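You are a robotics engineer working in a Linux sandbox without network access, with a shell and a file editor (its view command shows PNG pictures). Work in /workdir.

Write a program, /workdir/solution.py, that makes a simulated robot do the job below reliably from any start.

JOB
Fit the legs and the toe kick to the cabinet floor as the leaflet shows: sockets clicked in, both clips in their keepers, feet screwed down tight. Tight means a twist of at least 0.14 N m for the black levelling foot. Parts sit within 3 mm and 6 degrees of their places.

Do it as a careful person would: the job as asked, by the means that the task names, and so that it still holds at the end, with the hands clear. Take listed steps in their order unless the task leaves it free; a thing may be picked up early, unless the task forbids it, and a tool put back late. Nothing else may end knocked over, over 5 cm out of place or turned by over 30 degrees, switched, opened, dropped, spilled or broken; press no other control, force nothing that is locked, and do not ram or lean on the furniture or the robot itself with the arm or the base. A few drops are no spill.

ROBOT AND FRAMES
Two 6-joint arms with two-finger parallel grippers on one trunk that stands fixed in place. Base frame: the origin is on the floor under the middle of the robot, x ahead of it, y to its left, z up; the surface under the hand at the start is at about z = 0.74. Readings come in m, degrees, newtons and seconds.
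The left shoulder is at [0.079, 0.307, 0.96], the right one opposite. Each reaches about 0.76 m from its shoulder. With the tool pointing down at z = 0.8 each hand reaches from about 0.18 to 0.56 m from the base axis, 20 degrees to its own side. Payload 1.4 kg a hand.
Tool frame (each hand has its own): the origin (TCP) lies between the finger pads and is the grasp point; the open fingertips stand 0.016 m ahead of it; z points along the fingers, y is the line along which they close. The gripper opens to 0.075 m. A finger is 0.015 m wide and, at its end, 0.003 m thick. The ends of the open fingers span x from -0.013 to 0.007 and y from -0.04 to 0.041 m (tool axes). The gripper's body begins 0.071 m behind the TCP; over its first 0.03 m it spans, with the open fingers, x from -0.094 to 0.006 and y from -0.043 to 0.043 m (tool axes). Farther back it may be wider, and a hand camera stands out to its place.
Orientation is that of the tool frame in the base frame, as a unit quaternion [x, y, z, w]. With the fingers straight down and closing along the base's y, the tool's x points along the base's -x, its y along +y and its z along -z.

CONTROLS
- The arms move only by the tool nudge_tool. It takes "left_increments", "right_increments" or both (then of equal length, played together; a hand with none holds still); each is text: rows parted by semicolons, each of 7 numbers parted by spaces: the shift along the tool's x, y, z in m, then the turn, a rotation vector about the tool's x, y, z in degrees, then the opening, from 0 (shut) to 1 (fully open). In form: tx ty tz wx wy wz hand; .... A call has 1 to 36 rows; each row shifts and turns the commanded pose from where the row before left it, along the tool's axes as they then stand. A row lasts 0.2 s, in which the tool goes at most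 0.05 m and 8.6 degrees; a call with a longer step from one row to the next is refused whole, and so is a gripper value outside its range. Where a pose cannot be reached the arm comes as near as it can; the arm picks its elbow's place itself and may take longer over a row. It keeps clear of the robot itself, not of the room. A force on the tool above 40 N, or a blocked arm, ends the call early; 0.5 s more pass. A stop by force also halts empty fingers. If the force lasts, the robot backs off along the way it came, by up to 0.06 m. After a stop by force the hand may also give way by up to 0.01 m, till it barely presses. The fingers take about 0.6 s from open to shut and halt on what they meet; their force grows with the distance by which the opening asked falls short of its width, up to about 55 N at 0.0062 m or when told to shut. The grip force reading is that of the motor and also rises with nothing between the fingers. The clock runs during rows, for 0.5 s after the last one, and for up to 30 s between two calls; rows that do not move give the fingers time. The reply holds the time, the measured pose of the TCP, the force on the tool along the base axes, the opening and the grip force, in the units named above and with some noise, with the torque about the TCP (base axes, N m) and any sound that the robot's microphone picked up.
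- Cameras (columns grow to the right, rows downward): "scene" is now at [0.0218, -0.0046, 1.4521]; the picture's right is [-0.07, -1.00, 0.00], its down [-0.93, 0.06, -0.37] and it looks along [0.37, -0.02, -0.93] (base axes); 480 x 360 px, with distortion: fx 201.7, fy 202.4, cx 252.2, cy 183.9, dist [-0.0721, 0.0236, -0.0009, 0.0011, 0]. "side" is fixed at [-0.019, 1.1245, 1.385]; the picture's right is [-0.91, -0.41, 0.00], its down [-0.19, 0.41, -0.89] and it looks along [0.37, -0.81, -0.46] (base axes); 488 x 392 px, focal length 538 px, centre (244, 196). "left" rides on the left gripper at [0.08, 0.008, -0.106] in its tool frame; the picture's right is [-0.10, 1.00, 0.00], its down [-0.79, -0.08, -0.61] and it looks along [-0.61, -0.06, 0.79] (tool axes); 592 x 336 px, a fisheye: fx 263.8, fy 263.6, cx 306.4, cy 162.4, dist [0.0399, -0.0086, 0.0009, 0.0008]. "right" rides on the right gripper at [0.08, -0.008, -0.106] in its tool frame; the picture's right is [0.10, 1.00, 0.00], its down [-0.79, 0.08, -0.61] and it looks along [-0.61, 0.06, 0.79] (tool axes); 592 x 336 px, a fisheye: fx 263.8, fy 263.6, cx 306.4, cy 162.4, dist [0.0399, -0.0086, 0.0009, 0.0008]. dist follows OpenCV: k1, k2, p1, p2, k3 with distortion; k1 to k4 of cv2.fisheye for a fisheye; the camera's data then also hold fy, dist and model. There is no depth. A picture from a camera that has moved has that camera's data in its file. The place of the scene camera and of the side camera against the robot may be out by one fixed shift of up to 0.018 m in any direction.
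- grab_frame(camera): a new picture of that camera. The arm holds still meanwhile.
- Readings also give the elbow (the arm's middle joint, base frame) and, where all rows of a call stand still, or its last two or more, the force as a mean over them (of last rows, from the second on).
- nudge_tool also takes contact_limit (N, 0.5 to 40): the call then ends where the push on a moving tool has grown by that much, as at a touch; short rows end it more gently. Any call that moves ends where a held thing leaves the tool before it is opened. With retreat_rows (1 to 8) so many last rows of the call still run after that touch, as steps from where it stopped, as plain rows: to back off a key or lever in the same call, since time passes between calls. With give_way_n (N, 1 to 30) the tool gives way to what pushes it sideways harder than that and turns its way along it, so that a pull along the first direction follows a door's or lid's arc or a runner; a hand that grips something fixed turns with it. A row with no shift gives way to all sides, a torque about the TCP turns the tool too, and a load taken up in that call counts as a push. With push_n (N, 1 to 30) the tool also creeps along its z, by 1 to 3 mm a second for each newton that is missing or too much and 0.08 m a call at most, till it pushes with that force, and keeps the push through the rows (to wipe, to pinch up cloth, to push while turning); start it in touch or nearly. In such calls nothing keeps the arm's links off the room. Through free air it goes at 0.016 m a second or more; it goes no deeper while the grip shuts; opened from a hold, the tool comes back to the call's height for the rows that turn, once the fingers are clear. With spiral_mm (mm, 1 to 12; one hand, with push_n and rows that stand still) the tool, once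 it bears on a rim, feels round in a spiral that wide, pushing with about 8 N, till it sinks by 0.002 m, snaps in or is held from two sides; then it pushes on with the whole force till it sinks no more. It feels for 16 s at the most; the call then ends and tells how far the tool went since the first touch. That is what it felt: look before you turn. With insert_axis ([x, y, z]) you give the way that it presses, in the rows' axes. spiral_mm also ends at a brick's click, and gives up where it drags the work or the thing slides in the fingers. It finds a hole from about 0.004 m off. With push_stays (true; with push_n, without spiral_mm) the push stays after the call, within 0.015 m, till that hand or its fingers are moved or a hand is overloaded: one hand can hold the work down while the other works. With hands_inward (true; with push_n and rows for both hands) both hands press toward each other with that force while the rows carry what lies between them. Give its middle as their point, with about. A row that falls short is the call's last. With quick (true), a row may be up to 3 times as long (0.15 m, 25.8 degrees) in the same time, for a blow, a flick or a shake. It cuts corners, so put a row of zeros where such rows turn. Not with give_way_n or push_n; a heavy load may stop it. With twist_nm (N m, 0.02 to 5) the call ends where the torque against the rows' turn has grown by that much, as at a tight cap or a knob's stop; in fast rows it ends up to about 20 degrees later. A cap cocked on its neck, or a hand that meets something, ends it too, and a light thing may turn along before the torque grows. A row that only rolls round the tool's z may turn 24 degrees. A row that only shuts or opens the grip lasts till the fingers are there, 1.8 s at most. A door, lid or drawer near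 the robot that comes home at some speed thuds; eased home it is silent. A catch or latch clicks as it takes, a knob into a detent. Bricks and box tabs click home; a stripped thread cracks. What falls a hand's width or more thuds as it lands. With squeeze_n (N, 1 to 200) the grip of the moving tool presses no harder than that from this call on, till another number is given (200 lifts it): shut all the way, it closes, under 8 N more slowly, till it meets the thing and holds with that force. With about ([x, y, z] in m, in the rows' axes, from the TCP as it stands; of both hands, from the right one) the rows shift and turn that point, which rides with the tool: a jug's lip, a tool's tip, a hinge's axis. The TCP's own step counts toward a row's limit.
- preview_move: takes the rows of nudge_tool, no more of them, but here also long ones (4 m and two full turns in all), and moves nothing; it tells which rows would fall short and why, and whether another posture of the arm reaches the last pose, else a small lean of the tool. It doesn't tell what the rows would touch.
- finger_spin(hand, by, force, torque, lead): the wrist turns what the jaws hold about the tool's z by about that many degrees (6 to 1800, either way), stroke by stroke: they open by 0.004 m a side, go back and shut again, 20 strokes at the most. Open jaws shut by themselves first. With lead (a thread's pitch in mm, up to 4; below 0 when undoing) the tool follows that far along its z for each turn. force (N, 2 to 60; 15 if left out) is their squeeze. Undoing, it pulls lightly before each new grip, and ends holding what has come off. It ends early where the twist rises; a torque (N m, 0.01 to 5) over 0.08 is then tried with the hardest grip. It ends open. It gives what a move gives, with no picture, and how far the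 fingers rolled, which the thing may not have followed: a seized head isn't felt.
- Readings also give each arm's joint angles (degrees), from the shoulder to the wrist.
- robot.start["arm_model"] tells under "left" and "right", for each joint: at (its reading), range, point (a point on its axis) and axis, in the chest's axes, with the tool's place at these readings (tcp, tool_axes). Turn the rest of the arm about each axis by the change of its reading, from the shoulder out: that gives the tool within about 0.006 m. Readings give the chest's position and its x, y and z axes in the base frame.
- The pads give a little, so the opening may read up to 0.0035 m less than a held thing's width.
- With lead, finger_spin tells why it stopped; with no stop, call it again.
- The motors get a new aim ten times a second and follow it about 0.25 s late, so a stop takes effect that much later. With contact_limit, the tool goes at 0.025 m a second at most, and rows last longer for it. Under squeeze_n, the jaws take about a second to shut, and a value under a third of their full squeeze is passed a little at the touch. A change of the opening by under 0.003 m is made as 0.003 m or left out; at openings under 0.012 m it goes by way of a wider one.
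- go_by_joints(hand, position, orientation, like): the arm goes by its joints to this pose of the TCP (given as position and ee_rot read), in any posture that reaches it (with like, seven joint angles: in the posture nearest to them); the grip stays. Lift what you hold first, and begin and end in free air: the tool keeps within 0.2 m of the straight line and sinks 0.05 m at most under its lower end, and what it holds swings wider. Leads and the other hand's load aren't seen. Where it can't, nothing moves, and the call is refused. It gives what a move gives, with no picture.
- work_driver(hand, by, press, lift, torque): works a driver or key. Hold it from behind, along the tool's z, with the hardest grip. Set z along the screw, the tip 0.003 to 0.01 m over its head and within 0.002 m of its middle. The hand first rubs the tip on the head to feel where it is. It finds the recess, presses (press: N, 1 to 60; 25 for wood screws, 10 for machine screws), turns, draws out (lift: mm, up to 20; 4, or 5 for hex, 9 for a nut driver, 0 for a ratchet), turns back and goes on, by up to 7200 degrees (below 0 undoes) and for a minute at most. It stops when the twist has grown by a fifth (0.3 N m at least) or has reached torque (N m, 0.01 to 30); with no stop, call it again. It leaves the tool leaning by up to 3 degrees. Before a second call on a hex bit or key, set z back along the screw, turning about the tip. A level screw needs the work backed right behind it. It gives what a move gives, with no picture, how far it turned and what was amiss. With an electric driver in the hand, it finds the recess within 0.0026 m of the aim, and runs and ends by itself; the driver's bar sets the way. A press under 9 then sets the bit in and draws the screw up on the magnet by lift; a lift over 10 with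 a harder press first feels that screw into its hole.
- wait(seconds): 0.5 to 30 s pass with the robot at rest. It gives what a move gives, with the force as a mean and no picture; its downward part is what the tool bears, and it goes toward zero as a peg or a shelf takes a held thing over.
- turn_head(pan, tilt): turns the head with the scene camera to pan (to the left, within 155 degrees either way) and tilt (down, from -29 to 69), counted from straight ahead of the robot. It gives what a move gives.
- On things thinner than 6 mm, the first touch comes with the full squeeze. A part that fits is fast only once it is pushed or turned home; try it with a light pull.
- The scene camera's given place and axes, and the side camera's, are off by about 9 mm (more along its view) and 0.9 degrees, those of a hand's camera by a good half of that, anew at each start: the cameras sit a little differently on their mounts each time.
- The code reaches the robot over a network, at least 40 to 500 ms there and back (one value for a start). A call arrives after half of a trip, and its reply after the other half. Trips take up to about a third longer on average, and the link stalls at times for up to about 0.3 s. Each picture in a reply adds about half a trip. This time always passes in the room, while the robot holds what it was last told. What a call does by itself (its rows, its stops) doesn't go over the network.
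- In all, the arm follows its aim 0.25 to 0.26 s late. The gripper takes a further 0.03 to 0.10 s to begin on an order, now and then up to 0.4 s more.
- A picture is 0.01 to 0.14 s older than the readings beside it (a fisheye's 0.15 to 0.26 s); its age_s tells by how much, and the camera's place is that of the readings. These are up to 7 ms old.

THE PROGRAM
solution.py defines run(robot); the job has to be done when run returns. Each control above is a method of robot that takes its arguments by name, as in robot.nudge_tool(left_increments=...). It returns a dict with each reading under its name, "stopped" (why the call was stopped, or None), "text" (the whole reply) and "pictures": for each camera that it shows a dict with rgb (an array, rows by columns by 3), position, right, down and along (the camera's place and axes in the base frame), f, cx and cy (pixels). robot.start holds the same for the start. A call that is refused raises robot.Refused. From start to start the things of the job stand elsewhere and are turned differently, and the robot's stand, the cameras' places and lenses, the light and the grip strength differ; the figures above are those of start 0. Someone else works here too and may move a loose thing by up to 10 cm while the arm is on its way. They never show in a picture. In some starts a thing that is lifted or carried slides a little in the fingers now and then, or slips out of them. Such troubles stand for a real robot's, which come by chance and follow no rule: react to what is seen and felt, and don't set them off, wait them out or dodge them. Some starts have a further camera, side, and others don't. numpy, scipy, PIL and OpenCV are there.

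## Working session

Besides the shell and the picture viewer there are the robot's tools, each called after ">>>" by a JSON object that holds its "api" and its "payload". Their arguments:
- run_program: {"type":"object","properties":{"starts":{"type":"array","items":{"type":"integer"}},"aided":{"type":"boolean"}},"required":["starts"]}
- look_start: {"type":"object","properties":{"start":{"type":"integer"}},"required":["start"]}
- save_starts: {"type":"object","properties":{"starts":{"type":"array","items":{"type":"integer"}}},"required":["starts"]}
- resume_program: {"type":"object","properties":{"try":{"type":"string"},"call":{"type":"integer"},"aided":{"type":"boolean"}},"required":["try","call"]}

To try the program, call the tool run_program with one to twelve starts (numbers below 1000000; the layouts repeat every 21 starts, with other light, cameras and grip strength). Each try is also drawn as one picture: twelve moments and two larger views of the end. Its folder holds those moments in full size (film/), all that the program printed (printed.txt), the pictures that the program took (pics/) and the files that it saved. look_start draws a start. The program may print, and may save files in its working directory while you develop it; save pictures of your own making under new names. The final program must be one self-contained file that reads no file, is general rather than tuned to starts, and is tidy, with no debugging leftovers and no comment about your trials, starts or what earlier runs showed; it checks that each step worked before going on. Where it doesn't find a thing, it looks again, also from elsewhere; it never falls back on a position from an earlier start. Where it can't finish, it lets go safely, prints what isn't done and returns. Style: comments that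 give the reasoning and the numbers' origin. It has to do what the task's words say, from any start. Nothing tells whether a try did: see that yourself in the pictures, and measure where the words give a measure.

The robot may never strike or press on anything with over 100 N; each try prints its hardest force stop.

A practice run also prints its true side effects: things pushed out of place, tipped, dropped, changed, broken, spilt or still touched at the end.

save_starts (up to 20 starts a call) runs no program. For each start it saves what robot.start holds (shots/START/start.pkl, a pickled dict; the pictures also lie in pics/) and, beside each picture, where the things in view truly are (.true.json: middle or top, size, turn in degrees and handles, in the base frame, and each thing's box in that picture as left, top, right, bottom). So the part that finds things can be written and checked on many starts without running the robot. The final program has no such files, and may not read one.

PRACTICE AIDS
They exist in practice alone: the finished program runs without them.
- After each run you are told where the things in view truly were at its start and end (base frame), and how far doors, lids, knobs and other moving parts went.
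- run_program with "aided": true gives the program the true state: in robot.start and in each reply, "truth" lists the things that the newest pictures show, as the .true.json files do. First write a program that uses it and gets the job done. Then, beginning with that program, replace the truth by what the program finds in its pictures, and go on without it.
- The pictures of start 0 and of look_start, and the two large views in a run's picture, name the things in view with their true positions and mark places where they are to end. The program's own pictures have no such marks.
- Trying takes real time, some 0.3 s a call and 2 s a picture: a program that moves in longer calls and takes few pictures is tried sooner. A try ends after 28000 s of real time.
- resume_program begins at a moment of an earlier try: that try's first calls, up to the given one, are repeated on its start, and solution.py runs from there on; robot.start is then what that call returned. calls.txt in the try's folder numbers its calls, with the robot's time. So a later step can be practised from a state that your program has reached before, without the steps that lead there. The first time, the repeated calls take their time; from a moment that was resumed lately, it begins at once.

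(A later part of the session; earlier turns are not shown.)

```bash
cd /workdir && ls runs/070_start200 && tail -30 runs/070_start200/calls.txt | cut -c1-200 && grep -n "can be taken" -B60 -A12 src/p9_job.py | sed -n 1,140p
```

```text
calls.txt
film
film.png
pics
printed.txt
solution.py
146 317.4 s nudge_tool
147 318.8 s nudge_tool
148 319.9 s wait
149 320.1 s grab_frame
150 322.5 s nudge_tool
151 324.2 s nudge_tool
152 325.8 s nudge_tool
153 327.5 s nudge_tool
154 329.3 s nudge_tool
155 331.8 s nudge_tool
156 333.2 s nudge_tool
157 335.0 s nudge_tool
158 336.5 s nudge_tool
159 338.1 s nudge_tool
160 339.3 s wait
161 339.4 s grab_frame
162 344.8 s nudge_tool
163 346.0 s wait
164 346.1 s grab_frame
165 352.3 s nudge_tool
166 352.4 s grab_frame
167 352.9 s grab_frame
168 353.3 s grab_frame
169 353.7 s grab_frame
170 354.2 s grab_frame
171 354.6 s grab_frame
172 355.1 s grab_frame
173 355.5 s grab_frame
174 355.9 s grab_frame
175 356.4 s grab_frame
```

View /workdir/runs/070_start200/film.png

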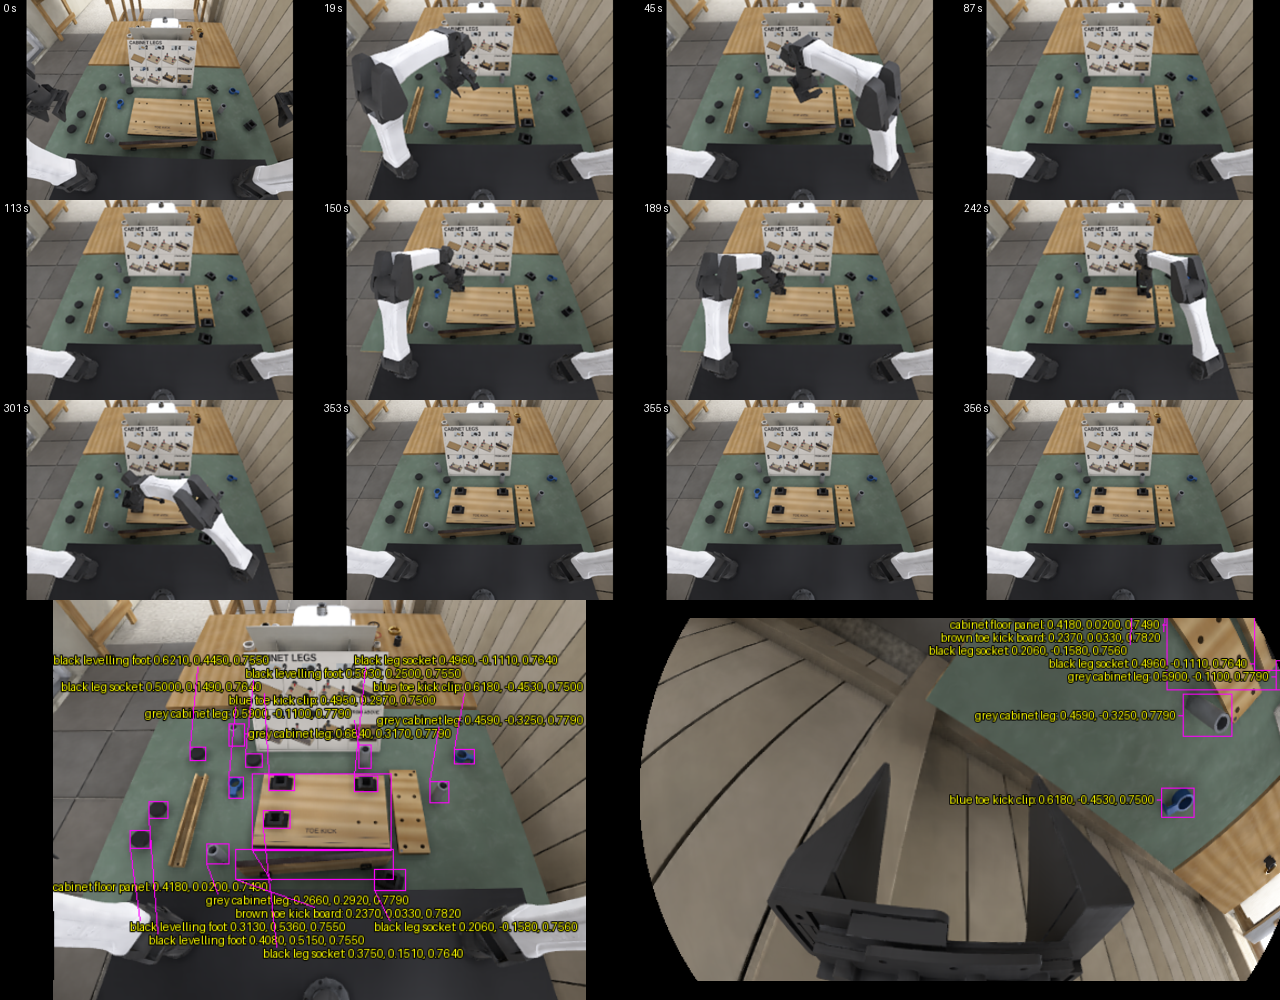

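```bash
cd /workdir && wc -l src/*.py && cat src/p8_plan.py
```

```text
   195 src/p1_geometry.py
   194 src/p2_shapes.py
   336 src/p3_vision.py
   160 src/p4_kinds.py
   570 src/p5_world.py
   248 src/p6_arm.py
   108 src/p7_survey.py
   274 src/p8_plan.py
   696 src/p9_job.py
  2781 total


# ---------------------------------------------------------------------------------- planning

HOVER = 0.05
# By how much the fingers stand wider than the part as they come and go.
GAPE = 0.014
# The cost of keeping none, one, ... all of the clearances from the things around.
CROWDING = np.array([np.inf, 5, 1.6, 0.6, 0.2, 0])
# What has to be free around a panel that is moved.
PANEL_ROOM = Shape([box((-200, 200), (-135, 135), (0, 99), BLACK)], DARK)


class Access:
    """For a part at a pose: what each grasp (columns) costs each arm (rows), and its tool pose."""

    def __init__(self, arms, kind, pose, obstacles, lift=HOVER, bias=Arm.shyness):
        self.pose, self.widths = pose, kind.widths
        tools = pose @ kind.alike[:, None] @ kind.grasps
        lean = 180 - tilt(tools)
        costs = np.full((len(arms),) + lean.shape, np.inf)
        for cost, arm in zip(costs, arms):
            near = np.nonzero(lean < 62)
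            q = arm.joints_at(tools[near])
            room = np.minimum(joint_room(q), joint_room(arm.joints_at(shift(lift * UP) @ tools[near])))
            # The wrist is soft, so a leaning tool presses badly; at the end of a range it
            # cannot correct its place.
            value = (lean[near] / 30) ** 2 + 6 / np.maximum(room, 1) + (q[:, 5] / 200) ** 2
            for width in np.unique(kind.widths):
                k = np.flatnonzero((room > 2) & (kind.widths[near[1]] == width))
                chosen = near[0][k], near[1][k]
                cost[chosen] = value[k] + CROWDING[arm.clearance(tools[chosen], width + GAPE, obstacles)]
            cost += bias(arm, tools)
        self.costs = costs.min(1)
        self.tools = tools[costs.argmin(1), np.arange(len(kind.grasps))]


class Move:
    """One pick and place: the tool's poses at both ends, and where the part is to be."""

    def __init__(self, arms, thing, start, target, costs):
        self.index = np.unravel_index(costs.argmin(), costs.shape)
        self.thing, self.arm, self.cost = thing, arms[self.index[0]], costs[self.index]
        self.pick, self.place, self.target = start.tools[self.index], target.tools[self.index], target.pose
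        self.width, self.final = start.widths[self.index[1]], False
        # Fingers that go down beside the board come along their own line, to keep clear of it.
        self.way_up = -self.pick[:3, 2] / -self.pick[2, 2] if thing.kind is BOARDS else UP
        self.top = carry(start.pose, thing.kind.points)[:, 2].max() - carry(self.pick, FINGER_POINTS)[:, 2].min()
        self.hover = self.raised(max(HOVER, self.top + 0.02))

    def raised(self, height):
        return shift(height * self.way_up) @ self.pick


class Drag(Move):
    """A way to bring nearer a part that no grasp reaches. The fingertips nip its near end and
    lift it a little or, with no width between them, hook into it and draw it along."""

    def __init__(self, arm, thing, pick, width, cost, obstacles):
        self.arm, self.thing, self.pick, self.width, self.final = arm, thing, pick, width, False
        points, tip = carry(thing.pose, thing.kind.points), carry(pick, FINGERTIP)
        self.way_up, self.top, lift = UP, points[:, 2].max() - tip[2], 0.025 * (width > 0)
        self.hover = shift(0.035 * UP) @ pick @ shift(-0.03 * UP)
        inward = (shoulder(arm.side) - tip) * [1, 1, 0]
        ways = carry(rot(2, np.arange(-60, 61, 15)), np.outer(np.arange(0.01, 0.145, 0.01), unit(inward)))
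        gains = norm(inward) - norm(inward - ways)
        if not width:
            # A hook that goes sideways slips out.
            gains *= unit(ways) @ unit(pick[:3, 2] * [1, 1, 0]) < -0.7

        def room(height):
            shifts = shift(ways.reshape(-1, 3) + height * UP)
            hand = arm.clearance(shifts @ pick, width, obstacles) * (joint_room(arm.joints_at(shifts @ pick)) > 0.5)
            return np.minimum(obstacles.level(carry(shifts, points), -0.006), hand).reshape(gains.shape)

        gains /= 1 + CROWDING[np.minimum.accumulate(room(lift), 1)] / 4 + CROWDING[room(0)] / 2
        i, k = np.unravel_index(gains.argmax(), gains.shape)
        self.way = ways[i, k]
        self.track = shift([0 * UP, lift * UP, *(ways[i, :k + 1] + lift * UP), self.way]) @ pick
        self.cost = 30 + cost - 60 * gains.max() if gains.max() > 0.015 else np.inf


def nipped(tool, points):
    """The tool's pose centred on the points that lie between its fingers, their width, and the
    risk that they slip out: the contacts should face each other, with nothing wider just beyond."""
    x, y, z = 1000 * carry(inverse(tool), points).T
    sections = np.array(FINGER_SECTIONS)[::-1]
    back, front = (np.interp(z, sections[:, 0], sections[:, k]) for k in (1, 2))
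    held, beyond = ((z < 13.5 + more) & (x > back - more) & (x < front + more) for more in (-1, 5))
    if held.sum() < 6 or not 15 < np.ptp(y[held]) < 55:
        return tool, 0, np.inf
    low, high = y[held].min(), y[held].max()
    one, other = (np.c_[x, z][held & (np.abs(y - side) < 1)] for side in (low, high))
    skew = cKDTree(one).query(other)[0].min() / (high - low)
    flare, depth = np.ptp(y[beyond]) - (high - low), 13.5 - z[held].min()
    risk = 8 * skew + flare + 12 / depth if skew < 0.35 and flare < 3.5 else np.inf
    return tool @ shift(mm(0, (low + high) / 2, 0)), (high - low) / 1000, risk


class Planner(Survey):
    # Poses through which the panel is about to be moved.
    panel_track = ()
    # The move that is being prepared, and what it costs to give it up.
    intent = None

    def seats(self, kind):
        """Poses of the fitted parts in the panel's frame."""
        if kind is BOARDS:
            return [shift(mm(0, -99.8, 0))]
        height = {SOCKETS: 0, LEGS: 6, CLIPS: 22, FEET: 84 - 14.6}[kind]
        return [shift(mm(x, y, height)) for x, y in SOCKET_PLACES[-kind.count:]]

    def spots(self, thing, heights):
        """Free, level places where a part can be put down to be taken in another way: upright or,
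        as the hand may not be able to right it in one go, overturned no farther than it is."""
        kind, found = thing.kind, []
        rests = [R for R, _ in kind.poses(15 if kind is BOARDS else 45)
                 if not 1 < tilt(R) < 85 and tilt(R) < tilt(thing.pose) + 15]
        floor = np.where(self.mat, heights, 9).astype(np.float32)
        for seat in self.seats(SOCKETS):
            stamp(floor, Shape([box((-50, 50), (-40, 40), (0, 99), BLACK)], DARK), self.panel @ seat)
        stamp(floor, BOARD, self.panel @ self.seats(BOARDS)[0])
        for pose in self.panel_track:
            stamp(floor, PANEL_ROOM, pose)
        points = grid((200, 640), (-480, 480), (0, 0), 20)
        for R in rests:
            outline, taken = carry(R, kind.points)[::3], []
            around = np.vstack([outline + step for step in grid((-14, 14), (-14, 14), (0, 0), 14)])
            under = floor[cells(points[:, None] + around)]
            # The middle of the table first, as both hands reach it.
            for k in sorted(np.flatnonzero(np.ptp(under, axis=1) < 0.002),
                            key=lambda k: norm(points[k] - [0.38, 0, 0])):
                if under[k].max() < self.support(points[k]) + 0.002 and len(taken) < 14 \
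                        and all(norm(points[k] - p) > 0.085 for p in taken):
                    taken.append(points[k])
                    found.append(shift(points[k] + self.support(points[k]) * UP) @ R)
        return found

    def heights_when_fitted(self, thing):
        """The heights around a loose part by the time at which it will be wanted."""
        heights = self.heights([thing])
        for kind in LEAFLET_ORDER[:LEAFLET_ORDER.index(thing.kind) + 1]:
            for seat in self.seats(kind) if kind is not BOARDS or thing.kind is not BOARDS else ():
                stamp(heights, kind.shape, self.panel @ seat)
        return heights

    def access(self, thing, heights=None):
        """The grasps of a loose part where it lies."""
        obstacles = Obstacles(self.heights([thing]) if heights is None else heights)
        return Access(self.arms.values(), thing.kind, thing.pose, obstacles, bias=self.reluctance)

    def reluctance(self, arm, tools):
        """A hand on its way to a part keeps to its plan unless another is far better."""
        if self.intent is None:
            return arm.shyness(tools)
        move, loyalty = self.intent
        change = 10 * norm((tools - move.pick)[..., :3, 3]) + norm((tools - move.pick)[..., :3, :3]).max(-1)
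        return arm.shyness(tools) + loyalty * np.minimum(change + (arm is not move.arm), 1)

    def plan_aside(self, thing):
        """The cheapest move of a part, loose or held, to some free spot near it."""
        arm, heights = thing.holder, self.heights([thing])
        arms = [arm] if arm else list(self.arms.values())
        kind = thing.kind.held_as(thing.X, arm.load_width) if arm else thing.kind
        start, obstacles, moves = None if arm else self.access(thing), Obstacles(self.heights_when_fitted(thing)), []
        # The long board may have no other room than that from which it was taken.
        for X in self.spots(thing, heights) + ([arm.load_from] if arm and thing.kind is BOARDS else []):
            stage = Access(arms, kind, X, obstacles)
            effort = 5 * norm(X[:3, 3] - thing.middle) + (norm(stage.tools - arm.pose).max(-1) if arm else start.costs)
            moves.append(Move(arms, thing, start or stage, stage, stage.costs + kind.costs + effort))
        return self.cheapest(moves, [] if arm else [thing], f"there is no way to put the {kind.name} aside")

    def lies_on(self, thing, kind, seat):
        """Whether a thing lies on a part's seat (base frame) or within a finger's breadth of it."""
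        points = carry(thing.pose, thing.kind.points)
        points = points[points[:, 2] > self.panel[2, 3] + 0.005]
        return cKDTree(carry(seat, kind.points)[:, :2]).query(points[:, :2])[0].min(initial=1) < 0.015

    def goal(self, kind, seat, heights):
        """The grasps at a seat, and what each costs for the fitting itself."""
        goal = Access(self.arms.values(), kind, seat, Obstacles(heights), kind.stroke + 0.025)
        # Beyond 30 degrees of lean the wrist gives way so much under a push that parts jam.
        return goal, (2 * goal.costs + np.maximum(150 - tilt(goal.tools), 0) / 2 + kind.blindness
                      + np.where(kind.costs > 1, np.inf, kind.costs))

    def panel_way(self):
        """The shift of the panel, if any is needed, that brings the toe kick's place within reach."""
        def cost(nearer):
            return self.goal(BOARDS, shift([-nearer, 0, 0]) @ self.panel @ self.seats(BOARDS)[0], self.fixed)[1].min()

        def rubbing(way):
            track = carry(shift(np.outer((0.3, 0.6, 1), way)) @ self.panel, grid((-195, 195), (-120, 120), (0, 0), 5))
            return (self.fixed[cells(track)] > TABLE + 0.005).sum() + 500 * abs(way[1])

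        # These costs stand for some 25 and 15 degrees of lean. The soft arms pull 12 mm short.
        if cost(0) < 4.5:
            return None
        nearer = 0.012 + next((d for d in np.arange(0.01, 0.13, 0.01) if cost(d) < 3.3), 0.13)
        return min((np.array([-nearer, y, 0]) for y in np.arange(-0.03, 0.031, 0.005)), key=rubbing)

    def plan(self, kind, seat):
        """The first move of the cheapest way to bring one of the loose parts to its seat."""
        arms = list(self.arms.values())
        # A part of this kind that lies on the seat has to be the one, or it would be in the way.
        things = [thing for thing in self.loose(kind) if self.lies_on(thing, kind, seat)] or self.loose(kind)
        if not things:
            raise Trouble(f"no {kind.name} is to be found")
        goal, to_go = self.goal(kind, seat, self.heights(things if len(things) == 1 else ()))
        if not np.isfinite(to_go).any():
            raise Trouble(f"no hand reaches the seat of the {kind.name}")
        starts, moves = {}, []
        for thing in things:
            start = starts[thing] = self.access(thing)
            moves.append(Move(arms, thing, start, goal, start.costs + to_go))
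            moves[-1].final = True
        if moves and min(move.cost for move in moves) < to_go.min() + 5:
            return min(moves, key=lambda move: move.cost)

        # Putting a part down on the way costs 4; an overturned clip may need that several times.
        for thing, start in starts.items():
            if not np.isfinite(start.costs).any():
                continue
            heights = self.heights([thing])
            obstacles = Obstacles(heights)
            stages = [Access(arms, kind, X, obstacles) for X in self.spots(thing, heights)]
            onward = to_go
            for _ in range(6):
                values = [stage.costs + kind.costs + 4 + (stage.costs + onward).min() for stage in stages]
                onward = np.min([to_go, *values], 0)
            moves += [Move(arms, thing, start, stage, start.costs + value) for stage, value in zip(stages, values)]
            if min(move.cost for move in moves) < to_go.min() + 10:
                break
        return self.cheapest(moves, things, f"no {kind.name} can be taken")

    def cheapest(self, moves, things, complaint):
        """The cheapest of the moves or, if none can be made, of the ways to drag one of the things."""
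        best = min(moves, key=lambda move: move.cost, default=None)
        if best is None or np.isinf(best.cost):
            best = min((d for thing in things for d in self.drags(thing)), key=lambda d: d.cost, default=None)
        if best is None or np.isinf(best.cost):
            raise Trouble(complaint)
        return best

    def drags(self, thing):
        """The most promising ways to drag a small part that lies far out."""
        arm = min(self.arms.values(), key=lambda arm: norm(thing.middle - shoulder(arm.side)))
        x, y, _ = thing.middle - shoulder(arm.side)
        if np.hypot(x, y) < 0.6 or thing.kind is BOARDS:
            return []
        points = carry(thing.pose, np.vstack([run[0] for solid in thing.kind.shape.solids
                                              for run in solid.edges(UP, 0.0015)]))
        floor, holds, obstacles = points[:, 2].min(), [], Obstacles(self.heights([thing]))
        for heading, lean in itertools.product(np.degrees(np.arctan2(y, x)) + np.arange(-24, 25, 8), range(32, 69, 3)):
            # A nip that fails shoots the part farther out, so a hole is the better hold.
            # On its side the hand reaches 2 cm farther.
            if thing.kind is SOCKETS and tilt(thing.pose) < 45 or thing.kind is CLIPS and abs(thing.pose[2, 2]) > 0.9:
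                # In a ring the tip stays short of the middle, as the finger lies on the near rim.
                hole = carry(thing.pose, mm(0, 0, 22)) - 0.008 * UP if thing.kind is SOCKETS else \
                    carry(shift([*thing.pose[:2, 3], floor]) @ rot(2, heading), mm(-4, 0, 11))
                holds += [(tool, 0, lean / 6) for tool in
                          hand_pose(hole, heading, lean) @ rot(2, [90, -90]) @ shift(mm(2, 0, 0) - FINGERTIP)]
                continue
            for roll, height in itertools.product(range(-60, 61, 15), np.arange(0.008, 0.033, 0.004)):
                tips = carry(shift([*thing.middle[:2], floor + height]) @ rot(2, heading), grid((8, -34), (0, 0), (0, 0), 2))
                tools = hand_pose(tips, heading, lean) @ rot(2, roll) @ shift(-FINGERTIP)
                # As far in as the arm reaches.
                holds += [nipped(tool, points) for tool in tools[joint_room(arm.joints_at(tools)) > 1][:1]]
        rated = []
        for tool, width, risk in holds:
            room = joint_room(arm.joints_at(tool)) if np.isfinite(risk) else 0
            if room > 0.5:
                risk += 2 / room + CROWDING[arm.clearance(tool[None], width + GAPE, obstacles)[0]]
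                rated += [(tool, width, risk + self.reluctance(arm, tool))] * bool(np.isfinite(risk))
        return [Drag(arm, thing, *hold, obstacles) for hold in sorted(rated, key=lambda hold: hold[2])[:12]]
```

View /workdir/runs/070_start203/film.png

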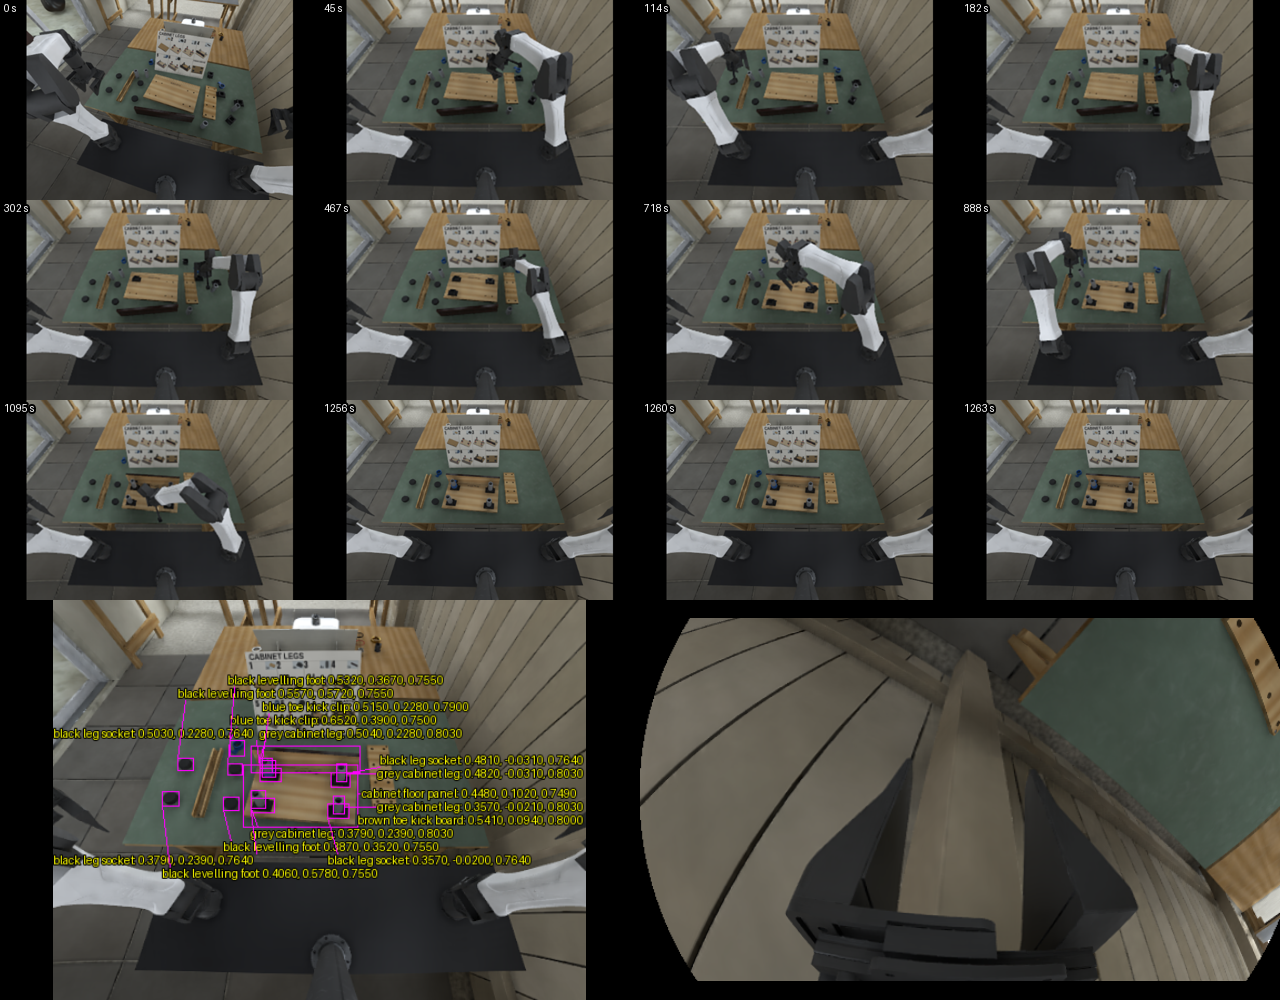

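View /workdir/runs/070_start206/film.png

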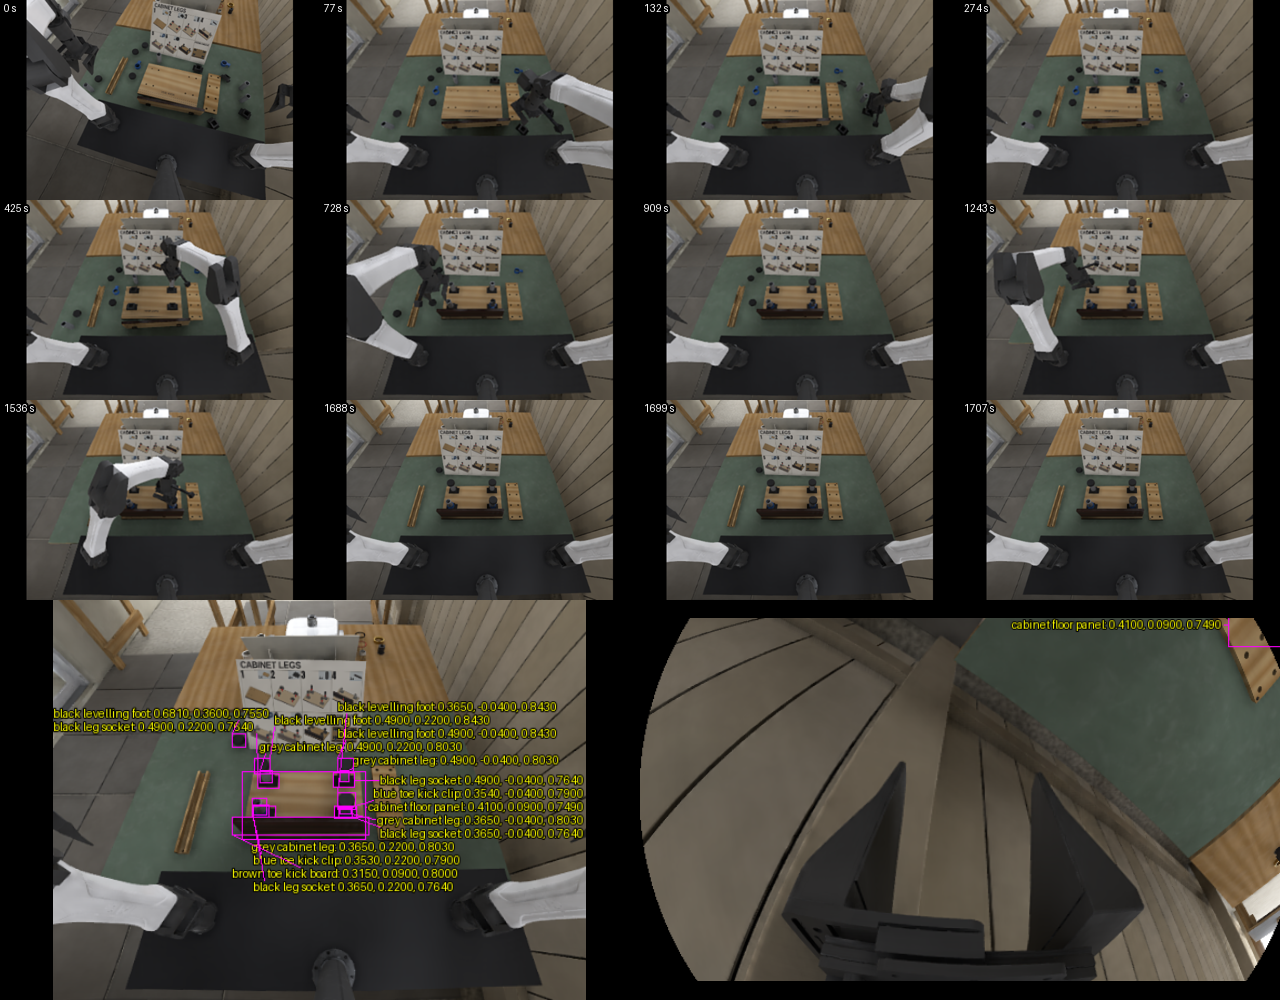

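```bash
cd /workdir && python3 build.py dev && cat hooks.py && cat src/p7_survey.py
```

```text
# ---- development hooks
import time as _time, pickle as _pickle, json as _json, glob as _glob, os as _os, traceback as _tb
np.set_printoptions(precision=1,suppress=True,linewidth=220)
_LOG=open('log.txt','w',buffering=1); _T0=_time.time(); _ST=int(_os.getcwd().split('start')[-1].split('_')[0])
def log(*a): print('%4.0f'%(_time.time()-_T0),*a,file=_LOG)
def kname(n): return [k for k in('socket','foot','clip','board','panel','leg') if k in n][0].replace('board','toe kick')
def yaw(X): return np.degrees(np.arctan2(X[1,0],X[0,0]))
def fmt(X): return '%s %s'%(np.round(X[:3,3]*1000,1),np.round(np.degrees(Rotation.from_matrix(X[:3,:3]).as_rotvec()),1))
_CENTRE={'socket':5.5,'leg':39,'foot':15.5}
class Dev:
    t=0; truth=[]; pics=0; calls=0; scene=None; last=None
def truth0():
    T={}
    for f in _glob.glob(f'/workdir/shots/{_ST%21}/pics/*.true.json'):
        for t in _json.load(open(f))['things']: T[(t['name'],tuple(t['centre']))]=t
    return list(T.values())
def versus(t,tr):
    if not tr: return '%s %s t%.0f'%(t.kind.name,np.round(t.middle*1000).astype(int),tilt(t.pose))
    u=min(tr,key=lambda u:norm(u['centre']-t.middle)); per=360/len(t.kind.alike); dy=(yaw(t.pose)-u['yaw']+per/2)%per-per/2
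    return '%s%s %s y%.0f t%.0f/%d d%.2f'%(t.kind.name,'' if kname(u['name'])==t.kind.name else '!='+kname(u['name']),np.round((t.middle-u['centre'])*1000).astype(int),dy if per>20 else 0,tilt(t.pose),u['tilt'],t.seen_from)
def panel_versus(S,tr):
    for u in tr:
        if 'panel' in u['name']: return 'panel err %s %.1f'%(np.round((S.panel[:3,3]-u['centre'])*1000-[0,0,9],1),(yaw(S.panel)-u['yaw']+180)%360-180)
def draw(v,bodies,s=2):
    im=cv2.resize((255*(v.rgb[:,:,::-1]/255.)**0.7).astype('uint8'),None,fx=s,fy=s,interpolation=cv2.INTER_CUBIC)
    for i,(sh,X) in enumerate(bodies):
        if sh in (HOUSING,PLATFORM): continue
        for p in Outline(v,sh,X,bodies[:i]+bodies[i+1:],1).uv: cv2.circle(im,tuple(int(a) for a in np.round((p+.5)*s-.5)),int(s>=4),(0,0,255),-1)
    return np.ascontiguousarray(im[::-1,::-1] if v.fisheye else im)
def state(S):
    import copy
    c=S.calibration
    return dict(cal=dict(c.__dict__),mat=S.mat,fixed=S.fixed,mats=dict(S.mats),start=getattr(S,'panel_start',None),
      things=[(t.kind.name,t.X,t.cov,t.seen_from,None if t.holder is None else 'panel' if t.holder is c else t.holder.name) for t in S.things],done=[t.done for t in S.things],
      arms={n:{k:v for k,v in a.__dict__.items() if k!='scene'} for n,a in S.arms.items()})
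def restore(S,d):
    S.calibration.__dict__.update(d['cal']); S.mat,S.fixed,S.mats=d['mat'],d['fixed'],d['mats']; K={k.name:k for k in(*SMALL_KINDS,BOARDS)}; S.things=[]; S.panel_start=d.get('start')
    for n,a in d['arms'].items(): S.arms[n].__dict__.update(a)
    for k,X,cov,sf,h in d['things']:
        t=Thing(K[k],X,cov,sf); t.holder=None if h is None else S.calibration if h=='panel' else S.arms[h]; S.things.append(t)
    for t,x in zip(S.things,d.get('done',[])): t.done=x
def dump(o,name):
    import gzip
    with gzip.open(name,'wb',1) as f: _pickle.dump(o,f)
def undump(name):
    import gzip
    return _pickle.load(gzip.open(name,'rb'))
class Spy:
    def __init__(s,robot): s.r=robot; s.start=robot.start; s.Refused=robot.Refused; Dev.truth=robot.start.get('truth',[])
    def __getattr__(s,name):
        def f(**k):
            r=getattr(s.r,name)(**k); Dev.calls+=1
            if name=='grab_frame': Dev.pic=r['pictures'][k['camera']]; Dev.truth=r.get('truth',[])
            if name!='grab_frame': Dev.t=r.get('t',0)
            extra=[l for l in r['text'].split('\n') if not l.startswith(('t:','left_','right_','left joints','right joints','chest','head pan','stops so far'))]
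            if extra and name!='grab_frame': log('  call',Dev.calls,name,{a:b for a,b in k.items() if 'incr' not in a},' | '.join(extra)[:400])
            return r
        return f
def wrap(cls,name):
    def deco(g):
        old=getattr(cls,name); setattr(cls,name,lambda *a,**k:g(old,*a,**k))
    return deco
@wrap(Scene,'picture')
def _(old,S,name):
    v=old(S,name); Dev.pics+=1; Dev.scene=S
    d=state(S); d['mat']=d['fixed']=None
    dump(dict(pic=Dev.pic,name=name,state=d,truth=Dev.truth),'v%03d.gz'%Dev.pics); log('picture',Dev.pics,name,'call',Dev.calls); return v
@wrap(Calibration,'learn')
def _(old,c,predict,view,fit):
    X,cov=c.expect(predict,view); old(c,predict,view,fit)
    log('  learn',predict.__name__,'q%.2f s%.2f n%.0f'%(fit.quality,fit.score,fit.support),fmt(inverse(X)@fit.X),'off',c.offsets(view.name) if view.name in SIDES else '',panel_versus(Dev.scene,Dev.truth) if c.panel is not None else '')
@wrap(Scene,'see')
def _(old,S,view,thing,*a,**k):
    X=thing.pose; r=old(S,view,thing,*a,**k); f=Dev.last
    log('  see',r,'q%.2f s%.2f n%.0f c%.2f'%(f.quality,f.score,f.support,f.colours()[0] if f.support else 0),fmt(inverse(X)@thing.pose),versus(thing,Dev.truth)); return r
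@wrap(Scene,'add')
def _(old,S,thing):
    old(S,thing)
    if thing.seen_from<0.6 or thing.kind is BOARDS: log('  add',versus(thing,Dev.truth))
_best_fit=best_fit
def best_fit(*a,**k):
    Dev.last=_best_fit(*a,**k); return Dev.last
def guarded(f):
    def run(robot):
        try: f(Spy(robot))
        except (Exception,TooMany): log(_tb.format_exc()); print(_tb.format_exc()[-300:])
    return run
@wrap(Arm,'settle')
def _(old,A,goal,point=PAD,*a,**k):
    n=Dev.calls; r=old(A,goal,point,*a,**k); o=A.off(goal,point); log('  settle',Dev.calls-n,o[:3]*1000,np.degrees(o[3:]),'F%.0f'%norm(A.force)); return r
def _planned(old,S,*a):
    t0=_time.time(); m=old(S,*a); kind=m.thing.kind
    if isinstance(m,Drag):
        log('plan DRAG',kind.name,np.round(m.thing.middle*1000).astype(int),m.arm.name,'c%.1f w%.0f lean%.0f'%(m.cost,m.width*1000,180-tilt(m.pick)),m.arm.joints_at(m.pick),m.way*1000,'%.1fs'%(_time.time()-t0)); return m
    hp=lambda M:'lean%.0f room%.0f roll%.0f'%(180-tilt(M),joint_room(m.arm.joints_at(M)),m.arm.joints_at(M)[5])
    log('plan',kind.name,np.round(m.thing.middle*1000).astype(int),m.arm.name,'c%.1f g%d w%.1f'%(m.cost,m.index[1],kind.costs[m.index[1]]),hp(m.pick),'->',hp(m.place),np.round(m.target[:3,3]*1000).astype(int),'final' if m.final else 'STAGE','%.1fs'%(_time.time()-t0)); return m
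wrap(Planner,'plan')(_planned); wrap(Planner,'plan_aside')(_planned)
def checkpoint(S,name=''):
    dump(state(S),'cp_%d.gz'%Dev.calls); log('CHECKPOINT',name,Dev.calls)
def resumed(robot,run,call,cls=None):
    pics=_pickle.load(open(f'/workdir/shots/{_ST%21}/start.pkl','rb'))['pictures']; robot.start=dict(robot.start,pictures=pics)
    S=(cls or Job)(robot); restore(S,undump(f'/workdir/runs/{run}/cp_{call}.gz')); Dev.scene=S; Dev.calls=call; Dev.resumed=True; return S
def stat(A,goal,thing,tag):
    o=A.off(goal,thing.X[:3,3]); log(tag,'off',o[:3]*1000,np.degrees(o[3:]),'F',A.force,'w%.1f'%(A.width*1000),'aim-read',(A.aim-A.read_pose)[:3,3]*1000)
def true_in(t,seat):
    P=[u for u in Dev.truth if 'panel' in u['name']]; 
    if not P or not Dev.truth: return 'no truth'
    P=P[0]; u=min(Dev.truth,key=lambda u:norm(u['centre']-t.middle)); S=Dev.scene
    F=shift(np.add(P['centre'],[0,0,.009]))@rot(2,np.clip((yaw(S.panel)-P['yaw']+180)%360-180,-.5,.5)+P['yaw'])@seat
    c={'socket':(0,0,5.5),'leg':(0,0,39),'foot':(0,0,15.5),'clip':(0,-11,10),'toe kick':(0,6.2,42)}[t.kind.name]; per=360/len(t.kind.alike)
    return 'TRUE %s y%.0f t%d'%(carry(inverse(F),u['centre'])*1000-c,(u['yaw']-yaw(F)+per/2)%per-per/2,u['tilt'])
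def rel(t,seat):
    S=Dev.scene; X=min(inverse(S.panel@seat)@t.pose@t.kind.alike,key=lambda X:gap(X,LEVEL)[1]); return fmt(X)+' '+true_in(t,seat)
def seat_of(t): return min(Dev.scene.seats(t.kind),key=lambda X:norm(((Dev.scene.panel@X)[:3,3]-t.pose[:3,3])[:2]))
def read_rel(t): return fmt(min(inverse(Dev.scene.panel@seat_of(t))@t.pose@t.kind.alike,key=lambda X:gap(X,LEVEL)[1]))
@wrap(Arm,'work')
def _(old,A,*a,**k):
    r=old(A,*a,**k); log('>>   work',Dev.calls,read_rel(A.load) if A.load else '','F',A.force,'T',np.round(r[A.name+'_ft_torque'],2).tolist(),'w%.1f'%(A.width*1000)); return r
@wrap(Job,'watch')
def _(old,S,t,v):
    try: return old(S,t,v)
    finally: log('>> watch',Dev.pics,'q%.2f'%Dev.last.quality,rel(t,seat_of(t)))
@wrap(Job,'lower')
def _(old,S,t,most):
    A=t.holder; o=A.send; z=[]
    def send(*a,**k):
        r=o(*a,**k); z.append((round(A.pose[2,3]*1000,1),round(A.force[2],1))); return r
    A.send=send; old(S,t,most); del A.send; log('>> lower',' '.join('%.1f:%.1f'%p for p in z),read_rel(t))
@wrap(Job,'step')
def _(old,S,kind,seat):
    checkpoint(S); log('== STEP',kind.name,np.round((S.panel@seat)[:2,3]*1000),'call',Dev.calls,'t%.0f'%Dev.t,'cpu%.0f'%_time.process_time()); old(S,kind,seat)
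    t=S.in_seat(kind,seat); log('== result',kind.name,t and t.done,t and rel(t,seat))
@wrap(Job,'note')
def _(old,S,trouble):
    log('!! TROUBLE',trouble,'call',Dev.calls,'pic',Dev.pics,' '.join(f.name for f in _tb.extract_tb(trouble.__traceback__) if f.name not in('_','<lambda>','_planned'))); old(S,trouble); checkpoint(S)
    if not isinstance(trouble,Trouble): log(_tb.format_exc())
    Dev.troubles=getattr(Dev,'troubles',0)+1
    if Dev.troubles>=MAX_TROUBLES: raise TooMany('too many troubles')
MAX_TROUBLES=7
class TooMany(BaseException): pass
@wrap(Job,'gather')
def _(old,S):
    if not Dev.resumed: surveyed(S)
    old(S)
Dev.resumed=False
def surveyed(S):
    tr=truth0(); dump(state(S),'survey.gz'); log('== survey',panel_versus(S,tr),len(S.things),[k.name for k in S.missing()],'; '.join(versus(t,tr) for t in S.things))
@wrap(Job,'stroke')
def _(old,S,sweep,h):
    r=old(S,sweep,h); log('>> stroke',sweep.arm.name,sweep.headings[[0,-1]],'lean%.0f'%(180-tilt(sweep.grasp)),r[0],'%.0f h%.1f'%(r[1],r[2]*1000)); return r
@wrap(Job,'measure')
def _(old,S,t,v):
    r=old(S,t,v); log('>> measure',Dev.pics,r,'q%.2f'%Dev.last.quality,rel(t,seat_of(t))); return r
@wrap(Job,'measure_board')
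def _(old,S,t):
    old(S,t); log('>> check_board',rel(t,seat_of(t)))
@wrap(Job,'grasp')
def _(old,S,m,*a):
    old(S,m,*a); log('>> grasped',m.thing.kind.name,'w%.1f'%(m.arm.width*1000),'call',Dev.calls)
_run=run
run=guarded(_run)
def go_on(robot,name,call):
    S=resumed(robot,name,call); start=S.panel_start
    def prepare():
        if start is not None: S.panel_start=start
        if any(a.load or not a.opening for a in S.arms.values()): S.recover()
        if not any(t.done for t in S.things): Job.prepare(S)
    S.prepare=prepare; S.work(); S.finish()
for _n in ('draw_panel','push_panel','draw_nearer'):
    @wrap(Job,_n)
    def _(old,S,a,_n=_n):
        checkpoint(S); log('== ',_n,a*1000 if _n!='draw_nearer' else '','call',Dev.calls); old(S,a); log('== done',_n,fmt(S.panel),panel_versus(S,Dev.truth))
def at_picture(robot,run,n,call):
    pics=_pickle.load(open(f'/workdir/shots/{_ST%21}/start.pkl','rb'))['pictures']; robot.start=dict(robot.start,pictures=pics)
    S=Job(robot); d=undump(f'/workdir/runs/{run}/v%03d.gz'%n)['state']; s=undump(f'/workdir/runs/{run}/survey.gz'); d['mat'],d['fixed']=s['mat'],s['fixed']
    restore(S,d); Dev.scene=S; Dev.calls=call; Dev.resumed=True; return S


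# ------------------------------------------------------------------------------------ survey

class Survey(Scene):
    """The scene together with the arms that go and look at it."""

    def __init__(self, robot):
        super().__init__(robot)
        self.arms = {name: Arm(name, self) for name in SIDES}

    def views(self, point, distance, thing=None, count=3, facing=0 * UP):
        """Hand pictures of a place, each from another side, the best first: from where the
        others hide little of a given thing, and along or against a given direction."""
        obstacles, choices, eyes = Obstacles(self.heights()), [], []
        for arm in self.arms.values():
            poses, costs, _ = arm.view_points(point, distance, obstacles)
            for k in np.argsort(costs)[:40 * (arm.load is None)]:
                eye = carry(poses[k], CAMERA_PLACE)
                hidden = 0 if thing is None else 1 - self.unhidden(shift(eye), thing, self.standing([thing])).mean()
                askew = norm(np.cross(unit((eye - point) * [1, 1, 0]), facing))
                choices.append((costs[k] + 6 * hidden + 2 * askew + 0.6 * arm.parked, eye, arm, poses[k]))
        for _, eye, arm, pose in sorted(choices, key=lambda choice: choice[0]):
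            if count and all(norm(eye - used) > 0.08 for used in eyes):
                eyes.append(eye)
                try:
                    arm.travel(pose, FULL_OPENING)
                except Trouble:
                    if len(eyes) > 3:
                        raise
                    continue
                count -= 1
                view = self.picture(arm.name)
                self.see_panel(view)
                yield view

    def overview(self):
        for arm in self.arms.values():
            arm.park()
        return self.picture("scene")

    def begin(self, pan):
        self.calibration, self.things = Calibration(), []
        # The hands start well above the table and go outward and back from there.
        for arm in self.arms.values():
            ends = joints_for(arm.side, np.array([arm.aim, arm.home]))
            arm.follow(thinned(tool_at(arm.side, np.linspace(*ends, 30))))
        self.robot.turn_head(pan=pan, tilt=62)
        view = self.picture("scene")
        self.see_platform(view)
        self.map_mat(view)
        self.find_panel(view)
        self.map_fixtures(view)
        for arm in self.arms.values():
            self.calibrate(arm)
        # Now that the hands have placed the panel, the head's picture can be placed by it.
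        view.pose = self.calibration.camera(view)
        self.map_mat(view)
        self.find(view, (BOARDS,), 2)
        self.find(view, SMALL_KINDS, 2)
        self.map_fixtures(view)

    def calibrate(self, arm):
        """Views of the panel with the wrist turned three ways sort out the joints' errors."""
        for roll in (0, 70, -70):
            poses, costs, rolls = arm.view_points(self.panel[:3, 3] + mm(-30, 60 * arm.side, 0), 0.19,
                                                  Obstacles(self.heights()))
            arm.travel(poses[np.argmin(costs + np.abs(rolls - roll) / 15)])
            view = self.picture(arm.name)
            self.see_fingers(view)
            self.see_panel(view)

    def inspect(self):
        """Take a closer look at what only the head has seen, from the right to the left."""
        for _ in range(14):
            rough = [t for t in self.loose() if t.seen_from > 0.6 and t.kind is not BOARDS]
            if not rough:
                return
            thing = min(rough, key=lambda t: t.middle[1])
            near = [t.middle for t in rough if norm(t.middle - thing.middle) < 0.16]
            for view in self.views(np.mean(near, 0), 0.16, count=1):
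                self.review(view)
            thing.seen_from = min(thing.seen_from, 0.59)

    def look_round(self):
        """See from the head what has changed on the table."""
        view = self.overview()
        if not self.see_panel(view):
            self.find_panel(view)
            self.inspect_panel()
        self.things = [t for t in self.things if t.holder is not None or not self.has_left(view, t)]
        if BOARDS in self.missing():
            self.find(view, (BOARDS,), 2)
        self.find(view, SMALL_KINDS, 2)
        self.inspect()

    def inspect_panel(self):
        for _ in self.views(self.panel[:3, 3], 0.19, count=2):
            pass

    def search(self, wanting):
        """Go over the table with the hand cameras for as long as some kinds are wanting."""
        places = [p for p in grid((220, 660), (-480, 480), (750, 750), 240) if self.mat[cells(p)]]
        for point in [self.last_loss] + sorted(places, key=lambda p: norm(p - self.last_loss)):
            for view in self.views(point, 0.14, count=1) if wanting() else ():
                self.review(view)
                if BOARDS in wanting():
                    self.find(view, (BOARDS,), 0.6)
```

>>> {"api": "run_program", "payload": {"starts": [200,203,206], "aided": false}}

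```text
start 200: the program ran to its end; ended at 1999 s after 968 calls; force stops 0; side effects: none; picture: runs/071_start200/film.png
truly, at the start (base frame, m): cabinet floor panel middle [0.418, 0.02, 0.749], turned -91.0 degrees; grey cabinet leg middle [0.684, 0.317, 0.779], turned 95.0 degrees; grey cabinet leg middle [0.266, 0.292, 0.779], turned -11.0 degrees; grey cabinet leg middle [0.459, -0.325, 0.779], turned 124.0 degrees; grey cabinet leg middle [0.59, -0.11, 0.779], turned -173.0 degrees; blue toe kick clip middle [0.495, 0.297, 0.75], turned -88.0 degrees; blue toe kick clip middle [0.618, -0.453, 0.75], turned -19.0 degrees; brown toe kick board middle [0.237, 0.033, 0.782], turned 95.0 degrees; black leg socket middle [0.3, -0.235, 0.759], turned -90.0 degrees; black levelling foot middle [0.313, 0.536, 0.755], turned -102.0 degrees; black leg socket middle [0.217, -0.215, 0.756], turned -108.0 degrees; black levelling foot middle [0.408, 0.515, 0.755], turned 155.0 degrees; black leg socket middle [0.629, -0.307, 0.756], turned -134.0 degrees; black levelling foot middle [0.593, 0.25, 0.755], turned -179.0 degrees; black leg socket middle [0.37, -0.487, 0.756], turned -57.0 degrees; black levelling foot middle [0.621, 0.445, 0.755], turned 97.0 degrees
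truly, at the end (base frame, m): cabinet floor panel middle [0.418, 0.02, 0.749], turned -91.0 degrees; grey cabinet leg middle [0.371, -0.109, 0.803], turned 89.0 degrees; grey cabinet leg middle [0.5, 0.149, 0.803], turned -1.0 degrees; grey cabinet leg middle [0.496, -0.111, 0.803], turned 180.0 degrees; grey cabinet leg middle [0.375, 0.151, 0.803], turned -91.0 degrees; blue toe kick clip middle [0.364, 0.151, 0.79], turned -92.0 degrees; blue toe kick clip middle [0.361, -0.108, 0.79], turned -92.0 degrees; brown toe kick board middle [0.325, 0.022, 0.8], turned -91.0 degrees; black leg socket middle [0.5, 0.149, 0.764], turned -91.0 degrees; black levelling foot middle [0.5, 0.149, 0.843], turned -74.0 degrees; black leg socket middle [0.371, -0.109, 0.764], turned -91.0 degrees; black levelling foot middle [0.375, 0.151, 0.843], turned 94.0 degrees; black leg socket middle [0.375, 0.151, 0.764], turned -91.0 degrees; black levelling foot middle [0.496, -0.111, 0.843], turned -45.0 degrees; black leg socket middle [0.496, -0.111, 0.764], turned -91.0 degrees; black levelling foot middle [0.371, -0.109, 0.843], turned 36.0 degrees

start 203: the program ran to its end; ended at 2456 s after 1126 calls; force stops 0; side effects: none; picture: runs/071_start203/film.png
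truly, at the start (base frame, m): cabinet floor panel middle [0.525, 0.102, 0.749], turned 85.0 degrees; grey cabinet leg middle [0.599, 0.424, 0.779], turned -3.0 degrees; grey cabinet leg middle [0.626, 0.346, 0.779], turned -67.0 degrees; grey cabinet leg middle [0.312, -0.148, 0.779], turned 110.0 degrees; grey cabinet leg middle [0.49, -0.349, 0.779], turned 51.0 degrees; blue toe kick clip middle [0.804, 0.373, 0.75], turned 98.0 degrees; blue toe kick clip middle [0.697, -0.261, 0.75], turned 129.0 degrees; brown toe kick board middle [0.319, 0.113, 0.782], turned -84.0 degrees; black leg socket middle [0.406, -0.33, 0.756], turned -36.0 degrees; black levelling foot middle [0.387, 0.352, 0.755], turned 163.0 degrees; black leg socket middle [0.781, -0.167, 0.756], turned -1.0 degrees; black levelling foot middle [0.557, 0.572, 0.755], turned 68.0 degrees; black leg socket middle [0.556, -0.393, 0.756], turned 94.0 degrees; black levelling foot middle [0.532, 0.367, 0.755], turned -141.0 degrees; black leg socket middle [0.595, -0.258, 0.758], turned 94.0 degrees; black levelling foot middle [0.406, 0.578, 0.755], turned 65.0 degrees
truly, at the end (base frame, m): cabinet floor panel middle [0.499, 0.104, 0.749], turned 83.0 degrees; grey cabinet leg middle [0.434, 0.242, 0.803], turned -7.0 degrees; grey cabinet leg middle [0.405, -0.015, 0.803], turned -96.0 degrees; grey cabinet leg middle [0.558, 0.229, 0.803], turned 173.0 degrees; grey cabinet leg middle [0.529, -0.03, 0.803], turned -7.0 degrees; blue toe kick clip middle [0.539, -0.031, 0.79], turned 83.0 degrees; blue toe kick clip middle [0.568, 0.227, 0.79], turned 83.0 degrees; brown toe kick board middle [0.59, 0.093, 0.8], turned 83.0 degrees; black leg socket middle [0.435, 0.243, 0.764], turned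 83.0 degrees; black levelling foot middle [0.434, 0.242, 0.843], turned 81.0 degrees; black leg socket middle [0.405, -0.016, 0.764], turned -96.0 degrees; black levelling foot middle [0.405, -0.015, 0.843], turned -14.0 degrees; black leg socket middle [0.559, 0.228, 0.764], turned 83.0 degrees; black levelling foot middle [0.529, -0.03, 0.843], turned 151.0 degrees; black leg socket middle [0.529, -0.03, 0.764], turned 83.0 degrees; black levelling foot middle [0.558, 0.229, 0.843], turned 28.0 degrees

start 206: the program ran to its end; ended at 1694 s after 829 calls; force stops 0; side effects: none; picture: runs/071_start206/film.png
truly, at the start (base frame, m): cabinet floor panel middle [0.41, 0.09, 0.749], turned -90.0 degrees; grey cabinet leg middle [0.236, 0.587, 0.779], turned 38.0 degrees; grey cabinet leg middle [0.572, 0.215, 0.779], turned -115.0 degrees; grey cabinet leg middle [0.414, -0.376, 0.779], turned 52.0 degrees; grey cabinet leg middle [0.502, -0.37, 0.779], turned 119.0 degrees; blue toe kick clip middle [0.501, 0.351, 0.75], turned 89.0 degrees; blue toe kick clip middle [0.672, -0.252, 0.75], turned -11.0 degrees; brown toe kick board middle [0.244, 0.056, 0.782], turned 93.0 degrees; black leg socket middle [0.325, -0.396, 0.756], turned 66.0 degrees; black levelling foot middle [0.321, 0.572, 0.755], turned 126.0 degrees; black leg socket middle [0.218, -0.211, 0.756], turned 46.0 degrees; black levelling foot middle [0.399, 0.352, 0.755], turned 126.0 degrees; black leg socket middle [0.573, -0.064, 0.756], turned -94.0 degrees; black levelling foot middle [0.681, 0.36, 0.755], turned -6.0 degrees; black leg socket middle [0.549, -0.26, 0.756], turned 57.0 degrees; black levelling foot middle [0.602, 0.408, 0.755], turned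 64.0 degrees
truly, at the end (base frame, m): cabinet floor panel middle [0.41, 0.09, 0.749], turned -90.0 degrees; grey cabinet leg middle [0.49, 0.22, 0.803], turned 0.0 degrees; grey cabinet leg middle [0.365, 0.22, 0.803], turned 180.0 degrees; grey cabinet leg middle [0.49, -0.04, 0.803], turned 90.0 degrees; grey cabinet leg middle [0.365, -0.04, 0.803], turned -179.0 degrees; blue toe kick clip middle [0.354, -0.04, 0.79], turned -90.0 degrees; blue toe kick clip middle [0.353, 0.221, 0.79], turned -89.0 degrees; brown toe kick board middle [0.316, 0.09, 0.8], turned -90.0 degrees; black leg socket middle [0.49, 0.22, 0.764], turned 90.0 degrees; black levelling foot middle [0.49, -0.04, 0.843], turned 20.0 degrees; black leg socket middle [0.365, -0.04, 0.764], turned 90.0 degrees; black levelling foot middle [0.49, 0.22, 0.843], turned 141.0 degrees; black leg socket middle [0.49, -0.04, 0.764], turned -90.0 degrees; black levelling foot middle [0.681, 0.36, 0.755], turned -6.0 degrees; black leg socket middle [0.365, 0.22, 0.764], turned -90.0 degrees; black levelling foot middle [0.365, -0.04, 0.843], turned 4.0 degrees
Setback: there is no way to put the foot aside.
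Setback: no foot can be taken.
Setback: no foot can be taken.
Setback: no foot can be taken.
Setback: no foot can be taken.
Setback: no foot can be taken.
Setback: no foot can be taken.
ld,*a,**k))
                                                          ~^^^^^^^^^^^^
  File "solution.py", line 2921, in _
    if Dev.troubles>=MAX_TROUBLES: raise TooMany('too many troubles')
                                   ^^^^^^^^^^^^^^^^^^^^^^^^^^^^^^^^^^
<run_path>.TooMany: too many troubles
```

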